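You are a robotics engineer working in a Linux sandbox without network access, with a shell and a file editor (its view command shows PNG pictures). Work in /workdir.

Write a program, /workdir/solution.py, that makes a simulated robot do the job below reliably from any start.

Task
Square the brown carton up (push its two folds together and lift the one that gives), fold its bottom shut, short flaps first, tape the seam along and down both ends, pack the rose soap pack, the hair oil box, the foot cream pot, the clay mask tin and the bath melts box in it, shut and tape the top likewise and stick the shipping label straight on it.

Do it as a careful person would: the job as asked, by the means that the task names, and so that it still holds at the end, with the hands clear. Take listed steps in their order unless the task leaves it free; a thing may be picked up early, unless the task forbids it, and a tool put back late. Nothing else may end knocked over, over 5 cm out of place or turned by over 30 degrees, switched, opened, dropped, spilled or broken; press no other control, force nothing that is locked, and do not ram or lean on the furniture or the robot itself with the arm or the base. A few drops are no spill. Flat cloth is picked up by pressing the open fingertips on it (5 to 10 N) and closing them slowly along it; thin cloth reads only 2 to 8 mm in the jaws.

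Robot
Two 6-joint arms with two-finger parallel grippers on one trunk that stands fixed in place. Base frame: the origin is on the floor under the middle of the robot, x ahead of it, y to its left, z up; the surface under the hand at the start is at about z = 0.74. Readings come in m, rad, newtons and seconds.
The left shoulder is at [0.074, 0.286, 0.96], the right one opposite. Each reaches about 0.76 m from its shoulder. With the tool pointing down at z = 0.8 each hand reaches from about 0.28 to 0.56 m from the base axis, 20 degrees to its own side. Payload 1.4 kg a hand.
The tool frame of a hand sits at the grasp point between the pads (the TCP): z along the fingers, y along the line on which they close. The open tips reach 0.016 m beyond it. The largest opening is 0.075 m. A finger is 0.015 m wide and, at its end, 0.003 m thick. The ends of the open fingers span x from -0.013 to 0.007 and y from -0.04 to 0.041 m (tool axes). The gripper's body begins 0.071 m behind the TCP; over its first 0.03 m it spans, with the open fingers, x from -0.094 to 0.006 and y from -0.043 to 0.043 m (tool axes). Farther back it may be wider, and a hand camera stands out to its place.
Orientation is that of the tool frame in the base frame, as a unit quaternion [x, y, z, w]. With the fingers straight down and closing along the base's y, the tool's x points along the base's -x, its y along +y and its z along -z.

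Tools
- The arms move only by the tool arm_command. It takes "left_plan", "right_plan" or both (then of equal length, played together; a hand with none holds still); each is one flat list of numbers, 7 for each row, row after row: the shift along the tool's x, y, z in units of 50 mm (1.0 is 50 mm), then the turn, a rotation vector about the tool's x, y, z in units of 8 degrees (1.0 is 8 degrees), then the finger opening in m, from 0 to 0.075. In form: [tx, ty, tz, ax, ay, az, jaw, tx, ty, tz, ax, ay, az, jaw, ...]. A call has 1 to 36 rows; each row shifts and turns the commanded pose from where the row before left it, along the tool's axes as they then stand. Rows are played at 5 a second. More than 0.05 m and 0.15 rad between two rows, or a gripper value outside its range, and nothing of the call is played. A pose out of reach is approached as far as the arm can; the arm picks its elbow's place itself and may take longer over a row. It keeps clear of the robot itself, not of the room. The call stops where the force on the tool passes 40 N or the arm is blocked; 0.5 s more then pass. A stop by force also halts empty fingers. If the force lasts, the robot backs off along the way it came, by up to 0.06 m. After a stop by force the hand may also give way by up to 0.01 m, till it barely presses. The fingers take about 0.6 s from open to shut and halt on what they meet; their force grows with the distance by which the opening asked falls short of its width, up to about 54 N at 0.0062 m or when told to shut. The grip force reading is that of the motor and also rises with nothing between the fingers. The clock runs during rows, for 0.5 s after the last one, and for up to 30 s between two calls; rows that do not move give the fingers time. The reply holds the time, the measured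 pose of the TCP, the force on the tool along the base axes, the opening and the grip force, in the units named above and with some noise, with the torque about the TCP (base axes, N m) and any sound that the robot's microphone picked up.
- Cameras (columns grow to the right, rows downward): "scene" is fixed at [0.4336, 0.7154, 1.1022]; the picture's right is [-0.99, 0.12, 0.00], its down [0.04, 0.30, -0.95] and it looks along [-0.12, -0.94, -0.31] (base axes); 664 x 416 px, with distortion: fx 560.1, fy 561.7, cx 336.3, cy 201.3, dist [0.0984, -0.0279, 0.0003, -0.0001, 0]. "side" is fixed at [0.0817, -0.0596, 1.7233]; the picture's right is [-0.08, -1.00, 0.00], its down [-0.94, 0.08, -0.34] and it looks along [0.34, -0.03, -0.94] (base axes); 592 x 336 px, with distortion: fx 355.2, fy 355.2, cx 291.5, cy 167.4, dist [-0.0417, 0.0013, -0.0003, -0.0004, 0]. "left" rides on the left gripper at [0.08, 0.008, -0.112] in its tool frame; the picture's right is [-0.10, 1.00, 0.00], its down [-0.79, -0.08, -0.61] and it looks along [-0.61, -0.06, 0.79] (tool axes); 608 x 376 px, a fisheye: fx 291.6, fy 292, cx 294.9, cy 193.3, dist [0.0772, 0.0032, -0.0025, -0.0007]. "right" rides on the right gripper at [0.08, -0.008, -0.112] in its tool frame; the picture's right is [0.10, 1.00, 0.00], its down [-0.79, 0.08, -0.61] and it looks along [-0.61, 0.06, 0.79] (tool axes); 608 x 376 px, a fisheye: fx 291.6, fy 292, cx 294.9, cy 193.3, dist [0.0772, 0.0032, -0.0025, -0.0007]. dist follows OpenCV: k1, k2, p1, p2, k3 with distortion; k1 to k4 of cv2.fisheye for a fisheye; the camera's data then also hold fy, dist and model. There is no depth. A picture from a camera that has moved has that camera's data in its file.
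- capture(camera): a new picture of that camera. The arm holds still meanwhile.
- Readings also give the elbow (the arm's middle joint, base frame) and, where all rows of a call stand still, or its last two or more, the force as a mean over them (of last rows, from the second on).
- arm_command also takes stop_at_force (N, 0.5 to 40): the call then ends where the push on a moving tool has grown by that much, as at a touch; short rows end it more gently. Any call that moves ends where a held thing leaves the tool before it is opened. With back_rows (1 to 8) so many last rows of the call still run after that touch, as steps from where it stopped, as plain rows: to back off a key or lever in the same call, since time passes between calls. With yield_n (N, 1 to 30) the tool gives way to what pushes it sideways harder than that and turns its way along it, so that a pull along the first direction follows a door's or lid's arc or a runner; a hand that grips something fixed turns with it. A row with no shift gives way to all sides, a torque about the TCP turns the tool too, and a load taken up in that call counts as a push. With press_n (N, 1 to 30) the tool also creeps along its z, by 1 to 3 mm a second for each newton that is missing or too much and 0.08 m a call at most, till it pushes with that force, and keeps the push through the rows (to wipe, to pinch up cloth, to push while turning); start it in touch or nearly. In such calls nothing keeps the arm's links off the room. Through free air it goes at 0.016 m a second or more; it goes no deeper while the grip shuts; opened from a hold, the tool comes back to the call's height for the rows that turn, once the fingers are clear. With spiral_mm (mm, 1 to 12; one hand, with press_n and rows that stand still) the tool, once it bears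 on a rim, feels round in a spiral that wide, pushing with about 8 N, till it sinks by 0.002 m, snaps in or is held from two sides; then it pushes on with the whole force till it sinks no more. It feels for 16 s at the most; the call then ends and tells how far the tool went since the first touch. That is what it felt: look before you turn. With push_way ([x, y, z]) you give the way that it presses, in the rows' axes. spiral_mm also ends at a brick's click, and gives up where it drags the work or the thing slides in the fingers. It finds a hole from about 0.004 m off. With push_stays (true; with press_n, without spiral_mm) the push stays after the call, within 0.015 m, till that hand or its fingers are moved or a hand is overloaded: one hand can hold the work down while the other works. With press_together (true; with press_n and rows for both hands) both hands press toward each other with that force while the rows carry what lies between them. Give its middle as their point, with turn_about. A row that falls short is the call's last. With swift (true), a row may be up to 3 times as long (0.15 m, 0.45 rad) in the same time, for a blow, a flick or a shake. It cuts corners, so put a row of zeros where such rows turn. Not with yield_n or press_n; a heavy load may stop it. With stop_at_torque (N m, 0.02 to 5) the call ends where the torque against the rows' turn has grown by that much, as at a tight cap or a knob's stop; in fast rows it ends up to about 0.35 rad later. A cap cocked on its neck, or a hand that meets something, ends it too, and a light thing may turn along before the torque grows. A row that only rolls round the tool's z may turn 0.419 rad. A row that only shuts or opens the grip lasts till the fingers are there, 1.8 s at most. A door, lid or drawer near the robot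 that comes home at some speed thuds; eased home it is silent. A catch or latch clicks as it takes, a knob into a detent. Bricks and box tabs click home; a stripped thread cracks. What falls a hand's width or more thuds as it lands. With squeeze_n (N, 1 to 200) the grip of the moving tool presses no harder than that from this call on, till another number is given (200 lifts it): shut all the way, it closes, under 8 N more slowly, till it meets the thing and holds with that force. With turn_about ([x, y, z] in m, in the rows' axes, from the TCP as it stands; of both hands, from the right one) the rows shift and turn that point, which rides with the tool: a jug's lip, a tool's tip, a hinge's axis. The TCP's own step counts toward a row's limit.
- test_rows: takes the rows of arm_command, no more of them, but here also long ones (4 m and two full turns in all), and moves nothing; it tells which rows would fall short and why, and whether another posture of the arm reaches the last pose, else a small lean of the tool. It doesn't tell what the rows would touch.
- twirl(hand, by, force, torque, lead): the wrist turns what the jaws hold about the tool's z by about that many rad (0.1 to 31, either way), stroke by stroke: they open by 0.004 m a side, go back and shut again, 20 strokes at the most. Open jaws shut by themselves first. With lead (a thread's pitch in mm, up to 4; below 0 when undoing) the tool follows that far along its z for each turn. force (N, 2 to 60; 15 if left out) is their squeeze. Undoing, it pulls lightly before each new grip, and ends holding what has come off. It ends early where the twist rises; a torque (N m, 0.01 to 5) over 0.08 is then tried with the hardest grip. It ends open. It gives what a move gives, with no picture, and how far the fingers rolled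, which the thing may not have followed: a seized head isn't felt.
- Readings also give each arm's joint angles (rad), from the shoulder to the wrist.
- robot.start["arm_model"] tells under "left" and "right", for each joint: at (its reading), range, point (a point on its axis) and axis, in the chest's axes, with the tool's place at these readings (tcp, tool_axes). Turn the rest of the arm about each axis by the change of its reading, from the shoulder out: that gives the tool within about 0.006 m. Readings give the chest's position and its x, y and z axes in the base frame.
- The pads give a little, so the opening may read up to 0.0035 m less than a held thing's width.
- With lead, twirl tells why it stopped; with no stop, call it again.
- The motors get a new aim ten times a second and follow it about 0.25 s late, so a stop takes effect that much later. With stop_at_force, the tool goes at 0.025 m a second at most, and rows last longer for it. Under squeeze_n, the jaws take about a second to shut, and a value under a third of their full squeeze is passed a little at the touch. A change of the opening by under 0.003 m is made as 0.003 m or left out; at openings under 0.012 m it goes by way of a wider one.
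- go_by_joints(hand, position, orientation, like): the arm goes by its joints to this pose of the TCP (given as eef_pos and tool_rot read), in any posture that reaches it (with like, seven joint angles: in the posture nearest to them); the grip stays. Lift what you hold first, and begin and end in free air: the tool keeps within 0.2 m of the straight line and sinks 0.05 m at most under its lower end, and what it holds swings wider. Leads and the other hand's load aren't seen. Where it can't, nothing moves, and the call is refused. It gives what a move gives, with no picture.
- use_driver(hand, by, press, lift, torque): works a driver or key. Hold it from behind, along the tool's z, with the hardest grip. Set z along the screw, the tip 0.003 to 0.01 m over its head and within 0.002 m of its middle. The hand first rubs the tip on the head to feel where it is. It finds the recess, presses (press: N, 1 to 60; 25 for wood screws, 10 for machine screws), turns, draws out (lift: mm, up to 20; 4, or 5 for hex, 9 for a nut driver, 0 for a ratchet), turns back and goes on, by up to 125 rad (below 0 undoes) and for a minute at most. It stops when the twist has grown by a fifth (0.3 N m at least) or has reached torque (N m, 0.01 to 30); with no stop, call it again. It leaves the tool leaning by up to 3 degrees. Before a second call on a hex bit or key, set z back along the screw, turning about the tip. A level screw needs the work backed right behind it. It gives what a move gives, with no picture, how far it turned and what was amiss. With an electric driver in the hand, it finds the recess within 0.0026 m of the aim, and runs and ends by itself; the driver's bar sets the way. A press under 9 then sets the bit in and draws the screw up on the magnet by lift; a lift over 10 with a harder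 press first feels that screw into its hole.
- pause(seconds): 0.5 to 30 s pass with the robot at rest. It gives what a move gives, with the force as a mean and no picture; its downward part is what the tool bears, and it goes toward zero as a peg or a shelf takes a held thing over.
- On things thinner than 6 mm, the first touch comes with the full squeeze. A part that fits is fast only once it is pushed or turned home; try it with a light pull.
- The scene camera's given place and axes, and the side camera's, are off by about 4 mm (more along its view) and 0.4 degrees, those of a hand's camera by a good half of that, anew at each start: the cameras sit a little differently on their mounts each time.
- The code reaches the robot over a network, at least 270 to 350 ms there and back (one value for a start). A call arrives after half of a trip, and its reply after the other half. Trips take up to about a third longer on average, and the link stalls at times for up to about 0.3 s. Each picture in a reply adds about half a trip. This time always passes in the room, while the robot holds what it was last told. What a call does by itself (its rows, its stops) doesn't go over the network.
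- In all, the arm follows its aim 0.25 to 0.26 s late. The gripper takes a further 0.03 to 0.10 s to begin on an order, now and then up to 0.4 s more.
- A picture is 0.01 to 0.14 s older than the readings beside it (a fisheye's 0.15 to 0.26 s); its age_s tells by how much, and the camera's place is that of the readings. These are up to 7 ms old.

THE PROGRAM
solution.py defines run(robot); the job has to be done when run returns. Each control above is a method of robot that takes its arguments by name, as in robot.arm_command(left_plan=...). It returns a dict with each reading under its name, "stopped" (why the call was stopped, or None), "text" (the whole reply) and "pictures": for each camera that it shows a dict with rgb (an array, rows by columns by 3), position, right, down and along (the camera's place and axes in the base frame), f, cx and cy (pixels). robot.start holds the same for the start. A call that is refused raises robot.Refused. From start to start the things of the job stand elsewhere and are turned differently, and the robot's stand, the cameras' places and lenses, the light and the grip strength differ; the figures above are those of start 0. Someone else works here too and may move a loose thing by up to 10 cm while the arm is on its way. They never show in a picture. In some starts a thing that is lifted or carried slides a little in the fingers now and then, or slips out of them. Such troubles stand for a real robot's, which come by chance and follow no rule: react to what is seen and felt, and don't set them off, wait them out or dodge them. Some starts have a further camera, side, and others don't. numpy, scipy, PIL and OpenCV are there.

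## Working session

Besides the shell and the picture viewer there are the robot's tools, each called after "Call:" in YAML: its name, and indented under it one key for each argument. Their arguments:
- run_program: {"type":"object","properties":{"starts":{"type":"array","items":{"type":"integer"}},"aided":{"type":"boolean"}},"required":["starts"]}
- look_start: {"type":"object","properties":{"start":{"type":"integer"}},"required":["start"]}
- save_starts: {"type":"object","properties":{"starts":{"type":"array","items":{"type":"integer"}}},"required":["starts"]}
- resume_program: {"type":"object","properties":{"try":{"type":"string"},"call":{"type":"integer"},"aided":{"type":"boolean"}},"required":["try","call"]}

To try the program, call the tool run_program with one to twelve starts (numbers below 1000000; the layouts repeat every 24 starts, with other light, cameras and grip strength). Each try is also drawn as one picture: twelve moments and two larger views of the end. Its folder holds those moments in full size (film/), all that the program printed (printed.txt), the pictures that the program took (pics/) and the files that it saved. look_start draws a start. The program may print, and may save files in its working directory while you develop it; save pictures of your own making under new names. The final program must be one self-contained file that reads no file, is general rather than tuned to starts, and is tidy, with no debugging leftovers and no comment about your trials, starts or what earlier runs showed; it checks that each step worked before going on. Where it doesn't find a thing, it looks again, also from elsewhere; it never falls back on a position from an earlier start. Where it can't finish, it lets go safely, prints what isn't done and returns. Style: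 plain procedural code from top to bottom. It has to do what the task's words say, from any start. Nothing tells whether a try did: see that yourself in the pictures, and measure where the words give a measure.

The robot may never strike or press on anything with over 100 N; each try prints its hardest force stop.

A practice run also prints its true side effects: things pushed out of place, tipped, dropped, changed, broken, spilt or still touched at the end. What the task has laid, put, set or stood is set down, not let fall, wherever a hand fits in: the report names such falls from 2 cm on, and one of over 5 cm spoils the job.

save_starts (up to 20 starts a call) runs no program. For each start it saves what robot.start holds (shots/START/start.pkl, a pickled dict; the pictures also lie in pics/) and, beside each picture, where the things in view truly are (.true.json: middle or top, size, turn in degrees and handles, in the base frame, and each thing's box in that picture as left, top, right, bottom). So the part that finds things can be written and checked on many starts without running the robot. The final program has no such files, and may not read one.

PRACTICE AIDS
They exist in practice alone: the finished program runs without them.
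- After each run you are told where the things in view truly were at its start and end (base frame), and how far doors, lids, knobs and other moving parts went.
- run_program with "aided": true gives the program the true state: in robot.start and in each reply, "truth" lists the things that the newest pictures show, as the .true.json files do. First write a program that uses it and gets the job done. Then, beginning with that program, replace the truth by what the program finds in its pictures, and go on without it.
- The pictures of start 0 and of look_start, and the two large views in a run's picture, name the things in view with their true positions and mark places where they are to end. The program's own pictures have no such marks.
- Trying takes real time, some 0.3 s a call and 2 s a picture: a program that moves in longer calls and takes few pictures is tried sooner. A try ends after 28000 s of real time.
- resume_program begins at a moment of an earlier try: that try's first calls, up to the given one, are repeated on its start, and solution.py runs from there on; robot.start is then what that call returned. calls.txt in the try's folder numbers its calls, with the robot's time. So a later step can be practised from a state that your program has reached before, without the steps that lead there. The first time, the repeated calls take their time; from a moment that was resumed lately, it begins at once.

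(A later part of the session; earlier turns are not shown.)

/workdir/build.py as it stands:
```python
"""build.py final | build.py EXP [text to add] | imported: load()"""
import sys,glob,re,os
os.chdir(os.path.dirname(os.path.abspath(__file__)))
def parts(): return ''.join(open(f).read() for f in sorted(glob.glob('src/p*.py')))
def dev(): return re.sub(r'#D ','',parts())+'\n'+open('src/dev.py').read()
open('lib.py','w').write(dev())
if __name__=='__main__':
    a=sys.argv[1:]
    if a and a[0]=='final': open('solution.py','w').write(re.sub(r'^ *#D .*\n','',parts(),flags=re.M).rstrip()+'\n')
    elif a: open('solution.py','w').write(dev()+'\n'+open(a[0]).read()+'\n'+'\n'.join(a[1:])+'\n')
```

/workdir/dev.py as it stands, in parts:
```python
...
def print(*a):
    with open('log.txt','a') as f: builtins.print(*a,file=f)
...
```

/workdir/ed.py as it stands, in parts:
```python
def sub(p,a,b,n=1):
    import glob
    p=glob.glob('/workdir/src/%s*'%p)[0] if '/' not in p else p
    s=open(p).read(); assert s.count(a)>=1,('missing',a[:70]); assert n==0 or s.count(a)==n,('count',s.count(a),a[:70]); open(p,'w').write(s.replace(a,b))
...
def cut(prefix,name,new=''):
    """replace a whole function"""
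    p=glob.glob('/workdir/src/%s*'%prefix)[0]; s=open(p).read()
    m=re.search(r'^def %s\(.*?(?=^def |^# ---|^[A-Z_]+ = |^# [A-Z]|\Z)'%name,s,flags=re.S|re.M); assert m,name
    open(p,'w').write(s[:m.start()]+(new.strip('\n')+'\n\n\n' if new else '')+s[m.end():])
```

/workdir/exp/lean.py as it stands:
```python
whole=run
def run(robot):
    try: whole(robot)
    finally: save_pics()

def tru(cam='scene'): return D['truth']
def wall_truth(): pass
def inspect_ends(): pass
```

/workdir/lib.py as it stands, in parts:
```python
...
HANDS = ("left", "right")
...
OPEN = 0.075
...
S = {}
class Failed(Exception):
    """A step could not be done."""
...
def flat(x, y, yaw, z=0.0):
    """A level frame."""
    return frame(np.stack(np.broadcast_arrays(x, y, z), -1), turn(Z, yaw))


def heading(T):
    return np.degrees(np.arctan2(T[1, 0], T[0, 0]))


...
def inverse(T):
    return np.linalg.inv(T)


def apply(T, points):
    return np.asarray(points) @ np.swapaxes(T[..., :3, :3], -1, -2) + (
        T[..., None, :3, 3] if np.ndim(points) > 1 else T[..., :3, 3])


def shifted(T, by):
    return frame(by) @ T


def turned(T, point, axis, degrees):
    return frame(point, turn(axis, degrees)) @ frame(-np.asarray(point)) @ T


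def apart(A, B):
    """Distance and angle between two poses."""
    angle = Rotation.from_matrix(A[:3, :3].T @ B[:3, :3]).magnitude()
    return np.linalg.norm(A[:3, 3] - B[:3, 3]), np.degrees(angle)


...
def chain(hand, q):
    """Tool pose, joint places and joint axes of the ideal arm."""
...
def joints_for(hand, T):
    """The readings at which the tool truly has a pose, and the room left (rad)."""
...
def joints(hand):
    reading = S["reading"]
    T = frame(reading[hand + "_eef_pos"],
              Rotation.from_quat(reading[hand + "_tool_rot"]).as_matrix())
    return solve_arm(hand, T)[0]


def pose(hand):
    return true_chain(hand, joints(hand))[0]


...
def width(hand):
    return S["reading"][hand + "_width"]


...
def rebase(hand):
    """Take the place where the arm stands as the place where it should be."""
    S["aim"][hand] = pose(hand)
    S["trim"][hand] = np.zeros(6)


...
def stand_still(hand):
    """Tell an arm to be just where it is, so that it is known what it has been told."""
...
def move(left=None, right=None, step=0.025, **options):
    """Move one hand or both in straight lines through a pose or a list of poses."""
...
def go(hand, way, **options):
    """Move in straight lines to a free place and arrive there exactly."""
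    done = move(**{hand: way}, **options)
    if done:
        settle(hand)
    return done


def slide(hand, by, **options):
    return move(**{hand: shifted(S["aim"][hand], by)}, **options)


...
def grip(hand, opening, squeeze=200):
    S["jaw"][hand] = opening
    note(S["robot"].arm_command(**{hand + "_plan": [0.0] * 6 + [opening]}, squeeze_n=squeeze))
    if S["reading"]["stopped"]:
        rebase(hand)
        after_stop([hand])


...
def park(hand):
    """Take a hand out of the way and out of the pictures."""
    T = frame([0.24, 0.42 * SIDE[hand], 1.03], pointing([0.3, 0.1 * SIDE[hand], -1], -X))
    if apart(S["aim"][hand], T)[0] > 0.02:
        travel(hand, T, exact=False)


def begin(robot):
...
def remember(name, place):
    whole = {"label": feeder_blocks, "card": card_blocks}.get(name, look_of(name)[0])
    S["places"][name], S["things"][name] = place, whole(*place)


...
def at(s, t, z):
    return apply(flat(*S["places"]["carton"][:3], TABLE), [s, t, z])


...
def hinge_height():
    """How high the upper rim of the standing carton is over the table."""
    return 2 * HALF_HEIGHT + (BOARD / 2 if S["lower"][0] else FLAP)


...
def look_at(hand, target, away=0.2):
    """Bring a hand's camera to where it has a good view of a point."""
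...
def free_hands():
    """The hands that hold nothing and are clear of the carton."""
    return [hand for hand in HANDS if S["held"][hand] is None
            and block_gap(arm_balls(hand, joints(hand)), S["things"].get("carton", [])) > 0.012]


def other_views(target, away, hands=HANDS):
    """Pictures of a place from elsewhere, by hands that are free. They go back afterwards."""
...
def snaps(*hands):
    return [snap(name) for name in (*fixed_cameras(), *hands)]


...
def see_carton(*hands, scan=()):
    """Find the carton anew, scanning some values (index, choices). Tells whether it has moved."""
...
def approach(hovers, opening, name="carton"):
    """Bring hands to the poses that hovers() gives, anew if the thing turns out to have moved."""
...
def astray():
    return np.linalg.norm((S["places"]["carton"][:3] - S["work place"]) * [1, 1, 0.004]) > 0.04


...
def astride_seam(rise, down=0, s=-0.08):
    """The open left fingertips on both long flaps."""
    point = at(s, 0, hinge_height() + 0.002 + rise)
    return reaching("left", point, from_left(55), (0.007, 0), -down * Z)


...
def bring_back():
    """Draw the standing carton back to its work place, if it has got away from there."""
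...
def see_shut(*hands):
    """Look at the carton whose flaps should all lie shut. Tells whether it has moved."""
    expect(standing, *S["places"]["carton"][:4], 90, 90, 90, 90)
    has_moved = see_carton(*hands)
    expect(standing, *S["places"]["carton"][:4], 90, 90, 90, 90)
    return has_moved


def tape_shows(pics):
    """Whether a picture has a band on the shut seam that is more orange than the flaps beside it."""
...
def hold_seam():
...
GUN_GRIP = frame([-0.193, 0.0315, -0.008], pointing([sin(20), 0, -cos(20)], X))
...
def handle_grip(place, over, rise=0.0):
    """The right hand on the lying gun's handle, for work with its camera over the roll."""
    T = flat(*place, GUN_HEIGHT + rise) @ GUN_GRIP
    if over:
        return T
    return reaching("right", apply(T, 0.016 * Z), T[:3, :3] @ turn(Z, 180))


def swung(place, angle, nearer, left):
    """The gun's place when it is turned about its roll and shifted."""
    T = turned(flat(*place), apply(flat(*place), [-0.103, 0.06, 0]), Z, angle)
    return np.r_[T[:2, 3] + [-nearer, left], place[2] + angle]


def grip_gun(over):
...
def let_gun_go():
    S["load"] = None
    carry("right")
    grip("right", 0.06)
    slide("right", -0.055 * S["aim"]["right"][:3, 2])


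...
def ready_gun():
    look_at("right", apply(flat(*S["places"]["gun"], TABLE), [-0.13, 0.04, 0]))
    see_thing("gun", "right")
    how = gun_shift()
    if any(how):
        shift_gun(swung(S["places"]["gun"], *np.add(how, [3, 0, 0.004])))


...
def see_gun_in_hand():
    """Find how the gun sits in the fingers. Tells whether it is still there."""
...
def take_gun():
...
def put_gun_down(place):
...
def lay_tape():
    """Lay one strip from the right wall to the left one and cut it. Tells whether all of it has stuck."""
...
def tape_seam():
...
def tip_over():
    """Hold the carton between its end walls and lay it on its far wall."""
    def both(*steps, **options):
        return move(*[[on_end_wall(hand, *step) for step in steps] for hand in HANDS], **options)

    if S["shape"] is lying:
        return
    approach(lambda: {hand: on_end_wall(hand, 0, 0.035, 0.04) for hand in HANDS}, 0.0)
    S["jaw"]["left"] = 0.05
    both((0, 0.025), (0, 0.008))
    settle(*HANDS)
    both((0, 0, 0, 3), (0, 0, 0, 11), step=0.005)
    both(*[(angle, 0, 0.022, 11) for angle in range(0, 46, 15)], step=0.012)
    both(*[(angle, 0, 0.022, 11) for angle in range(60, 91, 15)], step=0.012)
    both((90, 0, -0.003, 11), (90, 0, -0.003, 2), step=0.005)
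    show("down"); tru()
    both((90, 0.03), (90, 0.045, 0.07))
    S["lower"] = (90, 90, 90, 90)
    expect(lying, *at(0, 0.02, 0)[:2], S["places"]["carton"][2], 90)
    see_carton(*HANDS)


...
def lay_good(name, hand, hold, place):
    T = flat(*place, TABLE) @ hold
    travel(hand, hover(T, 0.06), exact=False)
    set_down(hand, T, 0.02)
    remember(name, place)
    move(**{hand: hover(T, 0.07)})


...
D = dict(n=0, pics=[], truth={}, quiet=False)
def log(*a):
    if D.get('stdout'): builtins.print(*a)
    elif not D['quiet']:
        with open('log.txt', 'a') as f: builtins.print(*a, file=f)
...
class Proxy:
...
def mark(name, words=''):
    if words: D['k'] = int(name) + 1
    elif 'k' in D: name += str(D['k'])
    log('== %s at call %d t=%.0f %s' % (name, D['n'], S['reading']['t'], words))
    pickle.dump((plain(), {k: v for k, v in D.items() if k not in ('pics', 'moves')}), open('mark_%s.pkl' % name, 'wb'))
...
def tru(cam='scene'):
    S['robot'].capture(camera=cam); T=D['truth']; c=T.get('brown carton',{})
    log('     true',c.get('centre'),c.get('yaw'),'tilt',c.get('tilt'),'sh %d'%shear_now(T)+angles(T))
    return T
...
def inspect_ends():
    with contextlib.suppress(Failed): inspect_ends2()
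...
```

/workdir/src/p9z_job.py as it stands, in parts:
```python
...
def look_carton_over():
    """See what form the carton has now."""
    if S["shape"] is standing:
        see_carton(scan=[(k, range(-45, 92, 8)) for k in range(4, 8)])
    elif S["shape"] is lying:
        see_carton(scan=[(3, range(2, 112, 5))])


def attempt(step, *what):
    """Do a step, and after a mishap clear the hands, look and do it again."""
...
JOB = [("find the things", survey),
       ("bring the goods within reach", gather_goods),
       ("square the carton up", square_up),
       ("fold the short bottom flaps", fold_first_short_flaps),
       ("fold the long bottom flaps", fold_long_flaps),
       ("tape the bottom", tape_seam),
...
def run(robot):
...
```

```bash
cd /workdir; cat ed.py; cat > e1.py <<'E'
from ed import sub,cut
# strain guard
sub('p3_','''def holds_gun():''','''def strain(hand):
    """How far a hand is from where it has been told to be. The robot gives that aim up from 0.12 m on."""
    return apart(S["sent"][hand], chain(hand, joints(hand))[0])[0]


def holds_gun():''')
sub('p3_','''            done += len(poses)
            continue
''','''            done += len(poses)
            relieve()
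            continue
''')
sub('p3_','''def false_alarm(why, hands):''','''def relieve():
    for hand in HANDS:
        if strain(hand) > 0.118:
            rebase(hand)
            stand_still(hand)
            raise Failed("the %s arm is held up" % hand)


def false_alarm(why, hands):''')
sub('p3_','''def carry(hand, balls=None''','''def shut_empty(hand):
    """Shut the fingers, drawing them back from anything that they catch."""
    before = S["jaw"][hand]
    for _ in range(3):
        grip(hand, 0.0)
        if width(hand) < 0.0012:
            return
        #D log("   CAUGHT", hand, width(hand))
        grip(hand, before)
        slide(hand, -0.03 * S["aim"][hand][:3, 2])
    raise Failed("the %s fingers do not shut" % hand)


def carry(hand, balls=None''')
sub('p3_','''    widest = max(width(hand), S["jaw"][hand], opening or 0)
''','''    if opening == 0 and S["jaw"][hand] > 0:
        shut_empty(hand)
    widest = max(width(hand), S["jaw"][hand], opening or 0)
''')
sub('p3_','''load=None, shape=None,''','''load=None, shape=None, strip=False, lost=None,''')
sub('p9b','slide("left", -0.08 * S["aim"]["left"][:3, 2])','slide("left", -0.09 * S["aim"]["left"][:3, 2])')
# landing
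sub('p9c','''        move(left=astride_seam(0, 18), step=0.012)
''','''        move(left=[astride_seam(0.005, 2), astride_seam(0, 7), astride_seam(0, 18)], step=0.012)
''')
sub('p9d','''    move(left=astride_seam(0, 29), step=0.012)
''','''    move(left=astride_seam(0, min(29, 18 * 0.11 / strain("left"))), step=0.012)
    #D log("   strain %.3f" % strain("left"))
''')
# gun
cut('p9d','swung','''def swung(place, angle, nearer=0.0, left=0.0, pivot=(-0.103, 0.06, 0)):
    """The gun's place when it is turned about its roll, or another of its points, and shifted."""
    T = turned(flat(*place), apply(flat(*place), pivot), Z, angle)
    return np.r_[T[:2, 3] + [-nearer, left], place[2] + angle]


def within_reach(place):
    """The gun's place once the shutting jaws have turned it as far as the arm's reach asks."""
    places = [swung(place, angle, pivot=GUN_GRIP[:3, 3]) for angle in range(0, -33, -8)]
    poses = [[handle_grip(each, False, rise) for rise in (0, 0.09)] for each in places]
    return places[joints_for("right", np.array(poses))[1].min(1).clip(max=0.03).argmax()]
''')
cut('p9d','grip_gun','''def grip_gun(over):
    def place():
        return S["places"]["gun"] if over else within_reach(S["places"]["gun"])

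    for _ in range(3):
        approach(lambda: {"right": handle_grip(place(), over, 0.09)}, 0.06, "gun")
        T = handle_grip(place(), over)
        go("right", [shifted(T, -0.05 * T[:3, 2]), T], step=0.015)
        grip("right", 0.0)
        if 0.017 < width("right") < 0.026:
            return remember("gun", place())
        let_gun_go()
    raise Failed("the tape gun cannot be gripped")
''')
cut('p9d','tape_seam','''def tape_seam():
    if not S["strip"]:
        before = S["places"]["carton"][:2]
        hold_seam()
        if astray() and np.linalg.norm(S["places"]["carton"][:2] - before) > 0.02:
            raise Failed("the carton has been moved")
        ready_gun()
        #D mark("ready")
        take_gun()
        S["strip"] = lay_tape()
        see_gun_in_hand()
        put_gun_down(S["places"]["gun"])
    #D log("   whole", S["strip"]); inspect_ends()
    seam = at(0, 0, hinge_height())
    look_at("left", seam)
    see_shut("left")
    holds = S["strip"] and (tape_shows(snaps("left")) or tape_shows(other_views(seam, 0.28)))
    S["strip"] = False
    if not holds:
        raise Failed("the tape does not hold the seam")
''')
sub('p8_','''            if name == "gun" and distance > 0.025 and "gun's own place" in S:
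                S["gun's own place"] = S["gun's own place"] + place - before
''','''            if S["lost"] == name:
                S["lost"] = None
            elif name == "gun" and distance > 0.025 and "gun's own place" in S:
                S["gun's own place"] = S["gun's own place"] + place - before
''')
cut('p9z','clear_hands','''def note_loss():
    """What was held lies under the hand now."""
    name, hand, hold = S["load"]
    T = pose(hand) @ inverse(hold)
    remember(name, np.r_[T[:2, 3], heading(T)])
    S["load"], S["lost"] = None, name


def clear_hands():
    """Put back what is held, let go of everything and draw both hands back."""
    if holds_gun():
        put_gun_down(S["places"]["gun"])
    elif S["load"]:
        lay_good(*S["load"], S["places"][S["load"][0]])
    for hand in HANDS:
        carry(hand)
        if hand not in free_hands() or width(hand) > S["jaw"][hand] + 0.0012:
            grip(hand, min(OPEN, width(hand) + 0.01))
            with contextlib.suppress(Failed):
                slide(hand, -0.06 * S["aim"][hand][:3, 2])
    for hand in HANDS:
        park(hand)
''')
cut('p9z','attempt','''def attempt(step, *what):
    """Do a step, and after a mishap clear the hands, look and do it again. Tells whether it is done."""
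    for again in range(6):
        try:
            if step is not clear_hands:
                if again:
                    clear_hands()
                    look_carton_over()
                bring_back()
            step(*what)
            return True
        except (Failed, S["robot"].Refused) as trouble:
            print("Trouble: %s." % trouble)
            #D log("TROUBLE [%d]" % D["n"], trouble); tru()
            if isinstance(trouble, Slipped):
                note_loss()
    return False
''')
cut('p9z','run','''def run(robot):
    #D robot = Proxy(robot)
    begin(robot)
    for k, (_, step, *what) in enumerate(JOB):
        if not attempt(step, *what):
            attempt(clear_hands)
            print("Not done: %s." % ", ".join(words for words, *_ in JOB[k:]))
            return
        #D mark("%d" % k, JOB[k][0])
    print("The carton is packed, sealed and labelled.")
''')
sub('dev',"S.setdefault('load', None);","S.setdefault('load', None); S.setdefault('lost', None); S.setdefault('strip', False);")
E
python3 e1.py; grep -n "Slipped\|S\[\"load\"\]" src/p*.py; cat src/p9z_job.py | sed -n 1,80p; cat src/p9g_label.py; cat dry.py | head -80
```

```text
def sub(p,a,b,n=1):
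    import glob
    p=glob.glob('/workdir/src/%s*'%p)[0] if '/' not in p else p
    s=open(p).read(); assert s.count(a)>=1,('missing',a[:70]); assert n==0 or s.count(a)==n,('count',s.count(a),a[:70]); open(p,'w').write(s.replace(a,b))
import re,glob
def cut(prefix,name,new=''):
    """replace a whole function"""
    p=glob.glob('/workdir/src/%s*'%prefix)[0]; s=open(p).read()
    m=re.search(r'^def %s\(.*?(?=^def |^# ---|^[A-Z_]+ = |^# [A-Z]|\Z)'%name,s,flags=re.S|re.M); assert m,name
    open(p,'w').write(s[:m.start()]+(new.strip('\n')+'\n\n\n' if new else '')+s[m.end():])
src/p1_base.py:30:class Slipped(Failed):
src/p3_motion.py:35:    return S["load"] is not None and S["load"][0] == "gun"
src/p3_motion.py:83:        return S["load"] is None
src/p3_motion.py:125:                raise Slipped("a thing has slipped from the fingers")
src/p9d_tape.py:70:    S["load"] = None
src/p9d_tape.py:111:    S["gun grip"], S["load"] = hold, ("gun", "right", hold)
src/p9f_pack.py:279:            S["load"] = name, hand, hold
src/p9f_pack.py:295:    S["load"] = None
src/p9f_pack.py:409:        raise Slipped("the %s has left the fingers" % name)
src/p9z_job.py:5:    name, hand, hold = S["load"]
src/p9z_job.py:8:    S["load"], S["lost"] = None, name
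src/p9z_job.py:15:    elif S["load"]:
src/p9z_job.py:16:        lay_good(*S["load"], S["places"][S["load"][0]])
src/p9z_job.py:49:            if isinstance(trouble, Slipped):
# ---------------------------------------------------------------------- the job

def note_loss():
    """What was held lies under the hand now."""
    name, hand, hold = S["load"]
    T = pose(hand) @ inverse(hold)
    remember(name, np.r_[T[:2, 3], heading(T)])
    S["load"], S["lost"] = None, name


def clear_hands():
    """Put back what is held, let go of everything and draw both hands back."""
    if holds_gun():
        put_gun_down(S["places"]["gun"])
    elif S["load"]:
        lay_good(*S["load"], S["places"][S["load"][0]])
    for hand in HANDS:
        carry(hand)
        if hand not in free_hands() or width(hand) > S["jaw"][hand] + 0.0012:
            grip(hand, min(OPEN, width(hand) + 0.01))
            with contextlib.suppress(Failed):
                slide(hand, -0.06 * S["aim"][hand][:3, 2])
    for hand in HANDS:
        park(hand)


def look_carton_over():
    """See what form the carton has now."""
    if S["shape"] is standing:
        see_carton(scan=[(k, range(-45, 92, 8)) for k in range(4, 8)])
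    elif S["shape"] is lying:
        see_carton(scan=[(3, range(2, 112, 5))])


def attempt(step, *what):
    """Do a step, and after a mishap clear the hands, look and do it again. Tells whether it is done."""
    for again in range(6):
        try:
            if step is not clear_hands:
                if again:
                    clear_hands()
                    look_carton_over()
                bring_back()
            step(*what)
            return True
        except (Failed, S["robot"].Refused) as trouble:
            print("Trouble: %s." % trouble)
            #D log("TROUBLE [%d]" % D["n"], trouble); tru()
            if isinstance(trouble, Slipped):
                note_loss()
    return False


JOB = [("find the things", survey),
       ("bring the goods within reach", gather_goods),
       ("square the carton up", square_up),
       ("fold the short bottom flaps", fold_first_short_flaps),
       ("fold the long bottom flaps", fold_long_flaps),
       ("tape the bottom", tape_seam),
       ("turn the carton over", tip_over),
       ("open its top", open_for_packing),
       *[("pack the " + name, pack_good, name) for name in GOODS],
       ("fold the short top flaps", fold_short_flaps),
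       ("fold the long top flaps", fold_long_flaps),
       ("tape the top", tape_seam),
       ("stick the label on", stick_label),
       ("put the tape gun back", put_gun_back),
       ("draw the hands back", clear_hands)]


def run(robot):
    #D robot = Proxy(robot)
    begin(robot)
    for k, (_, step, *what) in enumerate(JOB):
        if not attempt(step, *what):
            attempt(clear_hands)
            print("Not done: %s." % ", ".join(words for words, *_ in JOB[k:]))
            return
        #D mark("%d" % k, JOB[k][0])
    print("The carton is packed, sealed and labelled.")
# -------------------------------------------------------------------- labelling

def label_grip(T, lean, side, back=0.0, rise=0.0):
    """The left fingers on the near end of a label that lies in the frame T."""
    z = sin(lean) * X - cos(lean) * Z
    return T @ tip_at([-0.044 - back, 0, rise], pointing(z, side * Y))


def on_feeder():
    return flat(*S["places"]["label"], TABLE + 0.075)


def on_lid():
    return flat(*at(0, -0.035, 0)[:2], S["places"]["carton"][2], TABLE + hinge_height() + 0.003)


def label_shows(hand, T):
    """Whether a hand's camera sees the label lying in a frame."""
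    pic = snap(hand)
    points = apply(T, grid(np.linspace(-0.02, 0.05, 8), np.linspace(-0.03, 0.03, 7), [0]))
    score = colour_scores([pic], [likeness(pic, PAPER)], points[None])[0]
    #D log("   label shows %.2f" % score)
    return score > 0.15


def take_label():
    how = []

    def taking(side, lean):
        return [label_grip(on_feeder(), lean, side, *more) for more in ((0.05, 0), (0, 0), (-0.02, 0.08))]

    def hovers():
        how[:] = choose("left", taking, grid([1, -1], [65, 75, 55, 45]), 0.04, ("label",))[0][::-1]
        return {"left": label_grip(on_feeder(), *how, 0.06, 0.04)}

    park("right")
    approach(hovers, 0.04, "label")
    go("left", label_grip(on_feeder(), *how, 0.045))
    go("left", label_grip(on_feeder(), *how), step=0.012)
    grip("left", 0.0)
    #D show("pinch")
    move(left=label_grip(on_feeder(), *how, -0.04, 0.12), step=0.008)
    if label_shows("left", on_feeder()):
        raise Failed("the label has not come off its feeder")
    return how[1]


def on_label(along, across, rise, push=0):
    """The shut right fingers over the label."""
    return reaching("right", apply(on_lid(), [along, across, rise]), from_near(12), push=-push * Z)


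def lay_label(side):
    def lowering(angle, rise=0.0):
        return label_grip(on_lid(), 58, side, 0.103 * (cos(angle) - 1), 0.1 * sin(angle) + rise)

    carry("left", rod((0, 0, 0.03), (0, 0, 0.09), 0.045))
    travel("left", lowering(45, 0.05), exact=False)
    carry("left")
    see_shut("left")
    go("left", lowering(45, 0.015))
    move(left=[lowering(angle) for angle in (42, 30, 18, 5)], step=0.008)
    #D show("lowered"); tru(); label_truth()
    travel("right", on_label(0.04, 0, 0.04), 0.0)
    for along in (0.04, 0.02, 0):
        move(right=[on_label(along, 0, 0.008), on_label(along, 0, 0.001, 6)], step=0.006)
        if along:
            move(right=on_label(along, 0, 0.008), step=0.006)
    grip("left", 0.014)
    move(left=[shifted(lowering(5), 0.004 * Z - 0.03 * axes()[0]), astride_seam(0.03, s=-0.1)], step=0.008)
    S["jaw"]["left"] = 0.05
    move(left=[astride_seam(0.01, s=-0.093), astride_seam(0, 20, s=-0.093)], step=0.008)
    for across, end in grid([0, 0.024, -0.024], [-0.054, 0.054]):
        move(right=[on_label(0, across, 0.008), on_label(0, across, 0, 8),
                    on_label(end, across, 0, 8), on_label(end, across, 0.008)], step=0.008)
    move(astride_seam(0.05, s=-0.1), on_label(0.04, 0, 0.1))
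    #D tru(); label_truth()


def stick_label():
    if "label side" not in S or width("left") > 0.004:
        S["label side"] = take_label()
    lay_label(S["label side"])
    see_shut(*HANDS)
    if not label_shows("right", on_lid()):
        raise Failed("the label is not on the lid")


"""dry.py [layouts]: the whole job with an ideal robot and no vision; prints the tight spots"""
import sys; sys.path.insert(0,'/workdir')
from off import *
import traceback, multiprocessing as mp
KNOWN={0:(.553,-.526,19),3:(.557,-.452,16),17:(.488,-.661,9),20:(.634,-.525,1),22:(.682,-.607,20)}
OFF={0:(.196,-.66),17:(.144,-.76),20:(.292,-.61),22:(.292,-.76),23:(.292,-.76)}
W={}
def where():
    f=sys._getframe(2); names=[]
    while f: names.append(f.f_code.co_name); f=f.f_back
    names=[n for n in names if n not in('f','play','move','go','slide','settle','feel','travel','grip','both','bend','roll','roll_','roll_on_wall','approach','park','<listcomp>','arm_command')]
    return names[0]
class Ideal(Fake):
    def arm_command(s,**kw):
        plans={h:np.reshape(kw[h+'_plan'],(-1,7)) for h in HANDS if h+'_plan' in kw}; n=len(next(iter(plans.values()))); fn=where(); Q={}
        for h in HANDS:
            T=frame(s.r[h+'_eef_pos'],Rotation.from_quat(s.r[h+'_tool_rot']).as_matrix()); Ts=[]
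            for k in range(n):
                if h in plans: T=T@nudge(np.r_[plans[h][k,:3]*0.05,plans[h][k,3:6]*8])
                Ts.append(T)
            Q[h]=solve_arm(h,np.array(Ts))
        B={h:arm_balls(h,Q[h][0],with_load=False) for h in HANDS}
        def put_(kind,v,limit):
            if v<limit and fn not in('fold_short_flaps','crease_short_flaps','lay_label'): W[fn,kind]=min(W.get((fn,kind),9),v)
        put_('arms',min(ball_gap(B['left'][k],B['right'][k]) for k in range(n)),0.025)
        for h in plans:
            put_(h[0]+'spare',Q[h][1].min(),0.007); put_(h[0]+'frame',block_gap(B[h],ROBOT_FRAME).min(),0.0); put_(h[0]+'room',block_gap(B[h],S['room']).min(),0.0)
            L=arm_balls(h,Q[h][0]); put_(h[0]+'table',(L[...,2]-L[...,3]).min()-TABLE,-0.03)
            for name,bl in S['things'].items():
                if name!='carton' and not (name=='gun' and 'gun' in fn) and not (name in GOODS and fn.endswith('_good') and np.linalg.norm(S['places'][name][:2]-pose(h)[:2,3])<0.13 and name==W.get('good')) and not(name=='label' and ('label' in fn or 'feeder' in fn)): put_(h[0]+':'+name.split()[-2 if name in GOODS else 0],block_gap(L,bl).min(),0.002)
        r=Fake.arm_command(s,**kw); r['text']=''
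        for h in HANDS: r[h+'_force']=[0,0,20]
        if fn=='grip_gun' and S['jaw']['right']==0: r['right_width']=0.0217
        elif fn in('grip_long_flap','grip_short_flap','stand_up'):
            for h in plans:
                if S['jaw'][h]==0: r[h+'_width']=0.003
        elif fn=='take_good':
            for h in plans:
                if S['jaw'][h]==0: r[h+'_width']=GOODS[W['good']][0][1]
        elif S['load'] and S['jaw'][S['load'][1]]==0: r[S['load'][1]+'_width']=0.0217 if S['load'][0]=='gun' else GOODS[S['load'][0]][0][1]
        if fn in('lay_tape','tape_right_wall','roll_on_lid','tape_left_wall'): r['text']='heard: rip'
        if fn=='cut_tape' and W.setdefault('cuts',0)%4==3: r['text']='heard: snap'
        if fn=='cut_tape': W['cuts']+=1
        return r
lib.tape_shows=lambda pics: True
def one(n):
    W.clear(); W['n']=n; D['stdout']=0; D['quiet']=1; D['n']=0
    T=model.truth(n); c=T['brown carton']; x,y=c['centre'][:2]
    cl=T.get('purple face cloth'); edge,side=OFF.get(n) or ((cl['centre'][0]-0.108,cl['centre'][1]-1.045) if cl else (round((x-0.025)/0.05)*0.05+0.025-0.18,round((y+0.005)/0.05)*0.05-0.51))
    def survey_():
        S['edge']=edge; S['left side']=side+0.88; S['room']=room_blocks(edge,side,side+0.88)
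        for k in GOODS: remember(k,np.r_[T[k]['centre'][:2],T[k]['yaw']])
        l=T['shipping label']; remember('label',np.r_[l['centre'][:2],wrap(l['yaw']+(90 if l['size'][0]<l['size'][1] else 0),180)])
        remember('gun',np.array(KNOWN.get(n,(edge+0.36,side+0.108,11)))); remember('card',np.array([max(edge+0.45,T['bath melts box']['centre'][0]+0.07),y-0.03,0])); S['lower']=(0,)*4; expect(flat_carton,x,y,c['yaw'])
        for h in HANDS: park(h)
    def see_carton_(*hands,scan=()):
        v=S['places']['carton'].copy(); fn=where()
        if scan and scan[0][0]==3: v[3]=18 if v[3]<30 else 90
        for k,ch in scan:
            if k>3 and len(ch)>3: v[k]={'bend_short_flap':27,'crease_short_flaps':68,'fold_long_flaps':50,'tape_seam':90,'hold_seam':90}.get(sys._getframe(2).f_code.co_name,v[k])
        expect(S['shape'],*v); return False
    def see_thing_(name,*hands): W['good']=name; return False
    def fell(name): W['good']=name; return False
    shows=iter([False,True]*3)
    nothing=lambda *a,**k: None
    lib.__dict__.update(see_carton=see_carton_,see_thing=see_thing_,see_gun_in_hand=lambda:True,label_shows=lambda *a:next(shows),snap=nothing,snaps=nothing,tru=lambda *a:{},mark=nothing,gun_truth=nothing,wall_truth=nothing,inspect_ends=nothing,good_truth=nothing,label_truth=nothing,fell_in=fell)
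    def roll_(way,drift,aside=0.0):
        for s_,z,slope,*push in way: move(right=roller_at(s_,z,slope),step=0.008)
    lib.__dict__.update(roll=roll_,pushing_point=lambda h,p,push:apply(pose(h),p))
    def log_(*a):
        if a[0] in('gather','pack') and a[-1]: W.setdefault('log',[]).append('%s:%s %s %s'%(a[0][0],a[1].split()[1],a[2] if a[0]=='gather' else a[3],(a[3] if a[0]=='gather' else a[4][0])[:2]+'-'+str(a[-1][-2] if a[0]=='pack' else a[-1][0])[0]))
    lib.log=log_
    if hasattr(lib,'DRY'): lib.DRY()
    begin(Ideal(n)); out=''
    try:
        survey_()
        for k,(words,step,*what) in enumerate(JOB[1:]): step(*what)
    except Failed as e: out='FAILED at %s: %s [%s]'%(words,e,' '.join(f.name for f in traceback.extract_tb(e.__traceback__)[1:]))
    except Exception: out=traceback.format_exc()[-200:][-700:]
    by={}
```

```bash
cd /workdir; cat > e1.py <<'E'
from ed import sub,cut
cut('p9d','tape_seam','''def tape_seam():
    if not S["taped"]:
        before = S["places"]["carton"][:2]
        hold_seam()
        if astray() and np.linalg.norm(S["places"]["carton"][:2] - before) > 0.02:
            raise Failed("the carton has been moved")
        ready_gun()
        #D mark("ready")
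        take_gun()
        S["taped"] = lay_tape()
        see_gun_in_hand()
        put_gun_down(S["places"]["gun"])
    #D log("   whole", S["taped"]); inspect_ends()
    seam = at(0, 0, hinge_height())
    look_at("left", seam)
    see_shut("left")
    S["taped"] = S["taped"] and (tape_shows(snaps("left")) or tape_shows(other_views(seam, 0.28)))
    if not S["taped"]:
        raise Failed("the tape does not hold the seam")
''')
sub('p3_','strip=False','taped=False')
sub('dev',"S.setdefault('strip', False)","S.setdefault('taped', False)")
sub('p9e','''    S["lower"] = (90, 90, 90, 90)
''','''    S["lower"], S["taped"] = (90, 90, 90, 90), False
''')
sub('p9z','''    if S["shape"] is standing:
        see_carton(scan''','''    if S["taped"]:
        see_shut()
    elif S["shape"] is standing:
        see_carton(scan''')
sub('p9g','''    move(left=[astride_seam(0.01, s=-0.093), astride_seam(0, 20, s=-0.093)], step=0.008)
''','''    move(left=[astride_seam(rise, push, -0.093) for rise, push in ((0.01, 0), (0, 4), (0, 20))], step=0.008)
''')
sub('/workdir/dry.py',"'approach','park'","'approach','park','relieve'")
E
python3 e1.py; python3 build.py; grep -H "TROUBLE\|searched\|out of reach\|STOPPED [^t]" runs/111_start{55,57,64,68,73,80,82,84,87}/log.txt | cut -c10-190;  OMP_NUM_THREADS=1 timeout 500 python3 dry.py 19 22 0 21 | cut -c1-300
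```

```text
start57/log.txt:   [130] STOPPED stopped in row 2 (left hand): the held thing left the tool; the commanded pose is now the measured o
start57/log.txt:   [389] STOPPED stopped in row 2 (left hand): the held thing left the tool; the commanded pose is now the measured o
start57/log.txt:TROUBLE [489] the hair oil box has been moved to a tight place
start64/log.txt:   [344] STOPPED stopped in row 4 (right hand): the held thing left the tool; the commanded pose is now the measured 
start64/log.txt:TROUBLE [347] a thing has slipped from the fingers
start68/log.txt:   [398] STOPPED stopped in row 2 (left hand): the held thing left the tool; the commanded pose is now the measured o
start68/log.txt:   [603] STOPPED stopped in row 4 (left hand): the held thing left the tool; the commanded pose is now the measured o
start68/log.txt:TROUBLE [606] a thing has slipped from the fingers
start73/log.txt:TROUBLE [61] the bath melts box has been moved to a tight place
start73/log.txt:   [141] STOPPED stopped in row 2 (left hand): the held thing left the tool; the commanded pose is now the measured o
start73/log.txt:   [412] STOPPED stopped in row 2 (left hand): the held thing left the tool; the commanded pose is now the measured o
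start80/log.txt:   [163] STOPPED stopped in row 2 (left hand): the held thing left the tool; the commanded pose is now the measured o
start82/log.txt:TROUBLE [609] the bath melts box has been moved to a tight place
start84/log.txt:   searched [  0.366  -0.166 -62.125  87.747   5.033  -4.762  -1.213   2.046] 0.48 err 8 1 yaw -2.1 sh 87 bB=4 bT=2
start84/log.txt:TROUBLE [253] a long flap cannot be gripped
start84/log.txt:   [626] STOPPED stopped in row 4 (right hand): the held thing left the tool; the commanded pose is now the measured 
start84/log.txt:TROUBLE [628] a thing has slipped from the fingers
start84/log.txt:   searched [  0.412  -0.229 -61.827  91.927  99.501  89.969  98.94   87.807] 0.54 err 3 -9 yaw -0.8 sh 89
start87/log.txt:   [369] STOPPED stopped in row 2 (left hand): the arm was blocked (hand on something outside); the commanded pose is
start87/log.txt:   searched [  0.379  -0.17  -58.83   89.289  84.865  90.     85.579  91.191] 0.49 err -3 4 yaw -0.8 sh 89
start87/log.txt:   [568] right hand out of reach, approached as far as the arm can: row 3 (row 3: the arm would meet the robot's body; short by 0.003 m and 0.0 rad)
start87/log.txt:   [570] right hand out of reach, approached as far as the arm can: row 1 (row 1: the arm would meet the robot's body; short by 0.02 m and 0.017 rad)
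start87/log.txt:TROUBLE [625] the foot cream pot has been moved to a tight place
19 t=1079  g:melts 0.018 sh-r, g:mask 0.012 sh-r, p:oil 0.014 sh-l, p:cream 0.008 sh-l | 
22 t=1072  g:melts 0.008 sh-r, g:mask 0.006 sh-r, g:oil 0.014 dr-l, p:soap 0.018 sh-l, p:oil 0.013 sh-l | take_good l:label-6; shift_gun rspare6; let_gun_go rspare6
0 t=993  p:oil 0.017 sh-r, p:melts 0.016 sh-r | crack_open l:cream0; stand_up lframe0; let_flap_go arms24; hold_lid lspare0; lay_tape lspare0
21 t=1001  p:oil 0.018 sh-l, p:melts 0.018 sh-l | crack_open l:mask0; grip_gun rroom-3; let_gun_go rroom-3; shut_empty rroom-3
```

```bash
cd /workdir; grep -v "^travel\|roll \|calibrate\|held \|choose" runs/111_start84/log.txt | cut -c1-170 | awk "/^== 2 /{p=1} /^== 4 /{p=0} p"; echo; grep -v "^travel\|roll \|calibrate\|held \|choose" runs/111_start64/log.txt | cut -c1-170 | awk "/^== 4 /{p=1} /^== 5 /{p=0} p"; echo; grep -B3 -A8 "arm was blocked" runs/111_start87/log.txt | cut -c1-170; grep -B8 -A8 "meet the robot" runs/111_start87/log.txt | cut -c1-170
```

```text
== 2 at call 110 t=300 square the carton up
   seen [  0.441  -0.172 -87.152  91.546] 0.72 err 0 -10 yaw -0.2 sh 89
[120] pinch t=326 | l 344 -135 921 F 0 1 1 w5.1 | r 242 -422 1032 F 2 0 0 w0.0
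part 0.7
[121] hanging t=330 | l 446 -92 1033 F -3 2 -2 w2.7 | r 242 -422 1032 F 1 0 0 w0.0
[123] down t=333 | l 418 -101 970 F 2 -1 4 w2.7 | r 242 -422 1032 F 1 1 0 w0.0
   seen [  0.366  -0.166 -62.286  88.004   3.482  -4.324  -1.128   1.505] 0.48 err 8 1 yaw -2.3 sh 87 bB=4 bT=2
   searched [  0.366  -0.166 -62.125  87.747   5.033  -4.762  -1.213   2.046] 0.48 err 8 1 yaw -2.1 sh 87 bB=4 bT=2
   seen [  0.364  -0.162 -59.592  85.99   12.482  -2.137   0.511   4.015] 0.53 err 6 5 yaw 0.4 sh 87 bB=4 bT=2
[139] begun t=355 | l 417 -94 968 F -8 10 8 w2.7 | r 408 -242 962 F 10 -8 6 w11.7
[143] bent t=366 | l 239 418 1032 F 0 0 0 w29.7 | r 399 -211 942 F -2 0 8 w3.0
   seen [  0.329  -0.182 -68.336  89.13   38.624  27.23   -0.989  -3.425] 0.55 err 6 -2 yaw 1.7 sh 88 bT=3 rB=26
   seen [  0.323  -0.184 -70.072  89.635  45.232  26.646  -3.395  -1.27 ] 0.63 err 0 -3 yaw -0.1 sh 88 rB=26
[159] bent t=390 | l 239 418 1032 F 0 0 0 w29.7 | r 301 -131 940 F 0 -1 3 w2.7
   seen [  0.335  -0.185 -65.167  86.963  43.649  29.392  -0.311  25.724] 0.61 err 4 -6 yaw 0.8 sh 85 lB=29 rB=26
   seen [  0.333  -0.181 -65.254  86.266  41.912  26.787  -2.784  29.158] 0.53 err 2 -2 yaw 0.7 sh 85 lB=29 rB=26
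[175] deep t=418 | l 306 -118 898 F 1 -3 3 w0.0 | r 387 -228 905 F -4 5 18 w0.0
   seen [  0.345  -0.18  -62.233  88.024  40.852  77.704  -2.04   73.031] 0.51 err 1 -1 yaw 0.8 sh 87 lB=74 rB=76
== 3 at call 181 t=432 fold the short bottom flaps
   seen [  0.345  -0.186 -63.315  87.721  40.074  81.922  -1.511  74.319] 0.61 err 1 -7 yaw -0.3 sh 87 bT=6 lB=74 rB=76
   seen [  0.374  -0.171 -58.617  87.855  36.181  81.533  -0.982  74.005] 0.64 err 3 -5 yaw -0.6 sh 87 bT=5 lB=74 rB=76
   seen [  0.373  -0.172 -58.653  87.906  38.777  81.995  -0.583  74.032] 0.67 err 2 -7 yaw -0.7 sh 87 bT=5 lB=74 rB=76
[212] chord t=481 | l 399 -46 959 F -1 1 1 w2.7 | r 341 -129 927 F -1 0 3 w0.0
   seen [  0.373  -0.165 -57.793  84.994  39.982  90.305  94.726  89.88 ] 0.55 err 2 -2 yaw 0.2 sh 87 bT=7
   seen [  0.373  -0.171 -59.319  89.214  38.49   90.023  95.148  90.256] 0.54 err 2 -8 yaw -1.3 sh 87 bT=7
   seen [  0.375  -0.169 -59.471  89.423  40.032  90.799  95.476  88.078] 0.54 err 3 -6 yaw -1.5 sh 87 bT=7
   seen [  0.375  -0.169 -59.614  89.54   39.886  92.272  95.855  87.963] 0.51 err 3 -6 yaw -1.6 sh 87 bT=7
TROUBLE [253] a long flap cannot be gripped
   seen [  0.37   -0.172 -59.532  88.864  -4.555  93.786  79.975  92.895] 0.72 err 2 -8 yaw -1.5 sh 87 bB=52 lB=85
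   seen [  0.378  -0.168 -60.592  89.583  -1.93   93.368  90.154  90.376] 0.69 err 1 -10 yaw -2.6 sh 87 bT=12
   seen [  0.375  -0.173 -62.337  90.875   2.5    94.858  90.857  90.542] 0.61 err -2 -15 yaw -4.3 sh 87 bT=13
   seen [  0.383  -0.159 -59.66   90.807  51.919  90.539  53.698  87.007] 0.63 err 0 -1 yaw 0.3 sh 89 bB=52 fB=51 lB=87 rB=87

== 4 at call 234 t=503 fold the long bottom flaps
[237] astride t=516 | l 348 -75 921 F 0 0 16 w70.4 | r 368 -191 1031 F -2 0 -1 w0.0
   seen [  0.394  -0.153 -57.439  90.39   89.74   85.726  91.032  85.361] 0.82 err 0 1 yaw -0.4 sh 90 bT=8
   seen gun [ 0.636 -0.528  4.165] edges 0.56 err 143 -39 yaw -2.8
   seen gun [ 0.639 -0.522  7.532] edges 0.62 err 146 -33 yaw 0.5
   seen gun [ 0.636 -0.528  4.153] 0.56 err 143 -39 yaw -2.8
   seen gun [ 0.637 -0.521  7.603] edges 0.65 err 144 -32 yaw 0.6
== ready5 at call 257 t=542 
   seen gun [ 0.591 -0.415 33.161] edges 0.69 err 146 33 yaw 0.2
   in hand [ 0.003 -0.    -0.003  0.991 -0.54   0.034] 0.69
   wall is off by 0.1
[298] half t=606 | l 348 -72 911 F 0 1 23 w70.4 | r 398 -158 1125 F 2 -1 4 w21.8
holder [(0.014, 33, array([ -0.085,   1.3  ,   1.   , -50.   ])), (0.018, 24, array([ -0.085,   1.3  ,   0.6  , -25.   ])), (0.018, 15, array([ -0.085,   1.3  ,   0.6  , 
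== end5 at call 310 t=629 
   wall is off by -0.4
   [332] heard: snap
   in hand [ 0.004 -0.001 -0.002  0.639 -0.754 -1.096] 0.65
TROUBLE [347] a thing has slipped from the fingers
   seen [  0.393  -0.153 -56.196  90.036  89.472  83.51   87.351  90.005] 0.78 err -1 3 yaw 0.8 sh 90
[355] astride t=712 | l 336 -65 909 F -4 6 19 w69.7 | r 242 -420 1030 F 1 0 0 w0.0
   seen [  0.405  -0.17  -56.549  90.713  77.998  83.856  78.036  89.827] 0.80 err 1 2 yaw -0.5 sh 90 bT=8
   seen gun [ 0.611 -0.413 33.699] edges 0.59 err 145 35 yaw 0.7
   seen gun [ 0.611 -0.413 33.677] edges 0.59 err 145 35 yaw 0.7
   seen gun [ 0.611 -0.413 33.672] 0.58 err 145 35 yaw 0.7
   seen gun [ 0.611 -0.414 33.493] edges 0.65 err 145 34 yaw 0.5
== ready5 at call 375 t=737 
   seen gun [ 0.613 -0.382 36.981] edges 0.66 err 143 43 yaw -0.0
   in hand [ 0.001 -0.    -0.002  1.013 -0.295 -0.443] 0.65
   wall is off by -32.6
   wall is off by -5.3
[423] half t=810 | l 309 -26 847 F 0 2 3 w69.8 | r 385 -146 1124 F 2 0 6 w21.8
holder [(0.018, 33, array([ -0.085,   1.3  ,   1.   , -50.   ])), (0.018, 24, array([ -0.085,   1.3  ,   0.6  , -25.   ])), (0.016, 15, array([ -0.085,   1.3  ,   0.6  , 
== end5 at call 435 t=834 
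   wall is off by 14.1
   [458] heard: snap
   in hand [ 0.001 -0.001 -0.001  0.747 -0.388 -1.135] 0.63
[475] laid t=900 | l 246 419 1029 F 1 -1 1 w10.0 | r 440 -472 762 F 0 0 2 w21.8
   whole True
   seen [  0.4    -0.155 -55.43   90.223  85.89   90.     86.231  90.   ] 0.78 err 0 4 yaw -0.4 sh 90

   [366] roll 120 -56 97 -3 0 at 119 0 -56 dr -2 1 0 F 8 2 -4 r 0
   [367] roll 120 -56 97 -5.5 0 at 117 3 -56 dr -2 0 -1 F 6 -2 -5 r 0
   [368] roll 120 -44 97 -5.5 0 at 117 2 -42 dr -2 -2 -2 F 5 1 -7 r 0
   [369] STOPPED stopped in row 2 (left hand): the arm was blocked (hand on something outside); the commanded pose is
   [372] roll 120 -32 97 -5.5 0 at 123 -10 -47 dr -2 -2 -2 F 0 0 -3 r 1
   [373] roll 120 -19 97 -5.5 0 at 113 -2 -20 dr -2 -1 -2 F 3 -1 -5 r 2
   [374] roll 120 -8 97 -5.5 0 at 111 1 -7 dr -2 -1 -3 F 2 -2 -7 r 2
   [375] roll 120 -8 97 -3 0 at 118 2 -6 dr -2 -2 -4 F 2 0 -3 r 3
   wall is off by -2.1
   [376] roll 120 1 96 -2 0 at 120 1 -1 dr -2 -3 -3 F 3 1 -6 r 3
   [377] roll 118 16 94 0 0 at 114 -4 14 dr 1 0 -2 F 1 0 -5 r 3
   [378] roll 118 16 94 0 0 at 119 -2 13 dr 1 1 0 F -4 -2 -7 r 3
[556] dragged t=1097 | l 254 130 785 F -1 2 1 w0.0 | r 239 -419 1028 F 0 0 1 w0.0
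   seen rose soap pack [ 0.238  0.138 94.285] edges 0.20 err 13 -17 yaw 1.3
   seen rose soap pack [ 0.238  0.15  92.98 ] edges 0.24 err 13 -5 yaw -0.0
   seen rose soap pack [ 0.225  0.153 93.223] 0.65 err 0 -2 yaw 0.2
travel left 3 corners 22 rows
travel right 3 corners 29 rows
   seen rose soap pack [ 0.223  0.151 92.484] edges 0.63 err -2 -4 yaw -0.5
travel right 2 corners 2 rows
   [568] right hand out of reach, approached as far as the arm can: row 3 (row 3: the arm would meet the robot's body; short by 0.003 m and 0.0 rad)
   [570] right hand out of reach, approached as far as the arm can: row 1 (row 1: the arm would meet the robot's body; short by 0.02 m and 0.017 rad)
travel right 3 corners 23 rows
   seen [  0.408  -0.199 -59.387  89.662  -1.116 -34.948 -17.239 -35.589] 0.68 err -1 -2 yaw -0.4 sh 89 fT=-16 lT=-34 rT=-33
   [585] STOPPED touch
   [588] STOPPED touch
   off [ 4.  1. 11.]
     good (array([ 58.,  40., 204.]), 1, 13)
== 8 at call 592 t=1157 pack the rose soap pack
pack hair oil box [20 24] 0.012 None
```

```bash
cd /workdir; python3 build.py exp/lean.py; cat ov.sh
```

```text
#!/bin/bash
# ov.sh NNN: overview of a run
cd /workdir; for d in $(ls -dv runs/$1*); do echo "${d#runs/}: $(grep '^==' $d/log.txt | grep -v ready | awk '{printf "%s@%s ", $2, $5}' | awk '{print $(NF-1), $NF}') stops $(grep -c 'STOPPED stop' $d/log.txt) reach $(grep -c 'out of reach' $d/log.txt)"; grep "TROUBLE\|^==" $d/log.txt | awk '/^==/{k=$2;next}{print "    after " k ": " $0}' | cut -c1-120; grep -A30 Traceback $d/printed.txt | tail -4; done
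```

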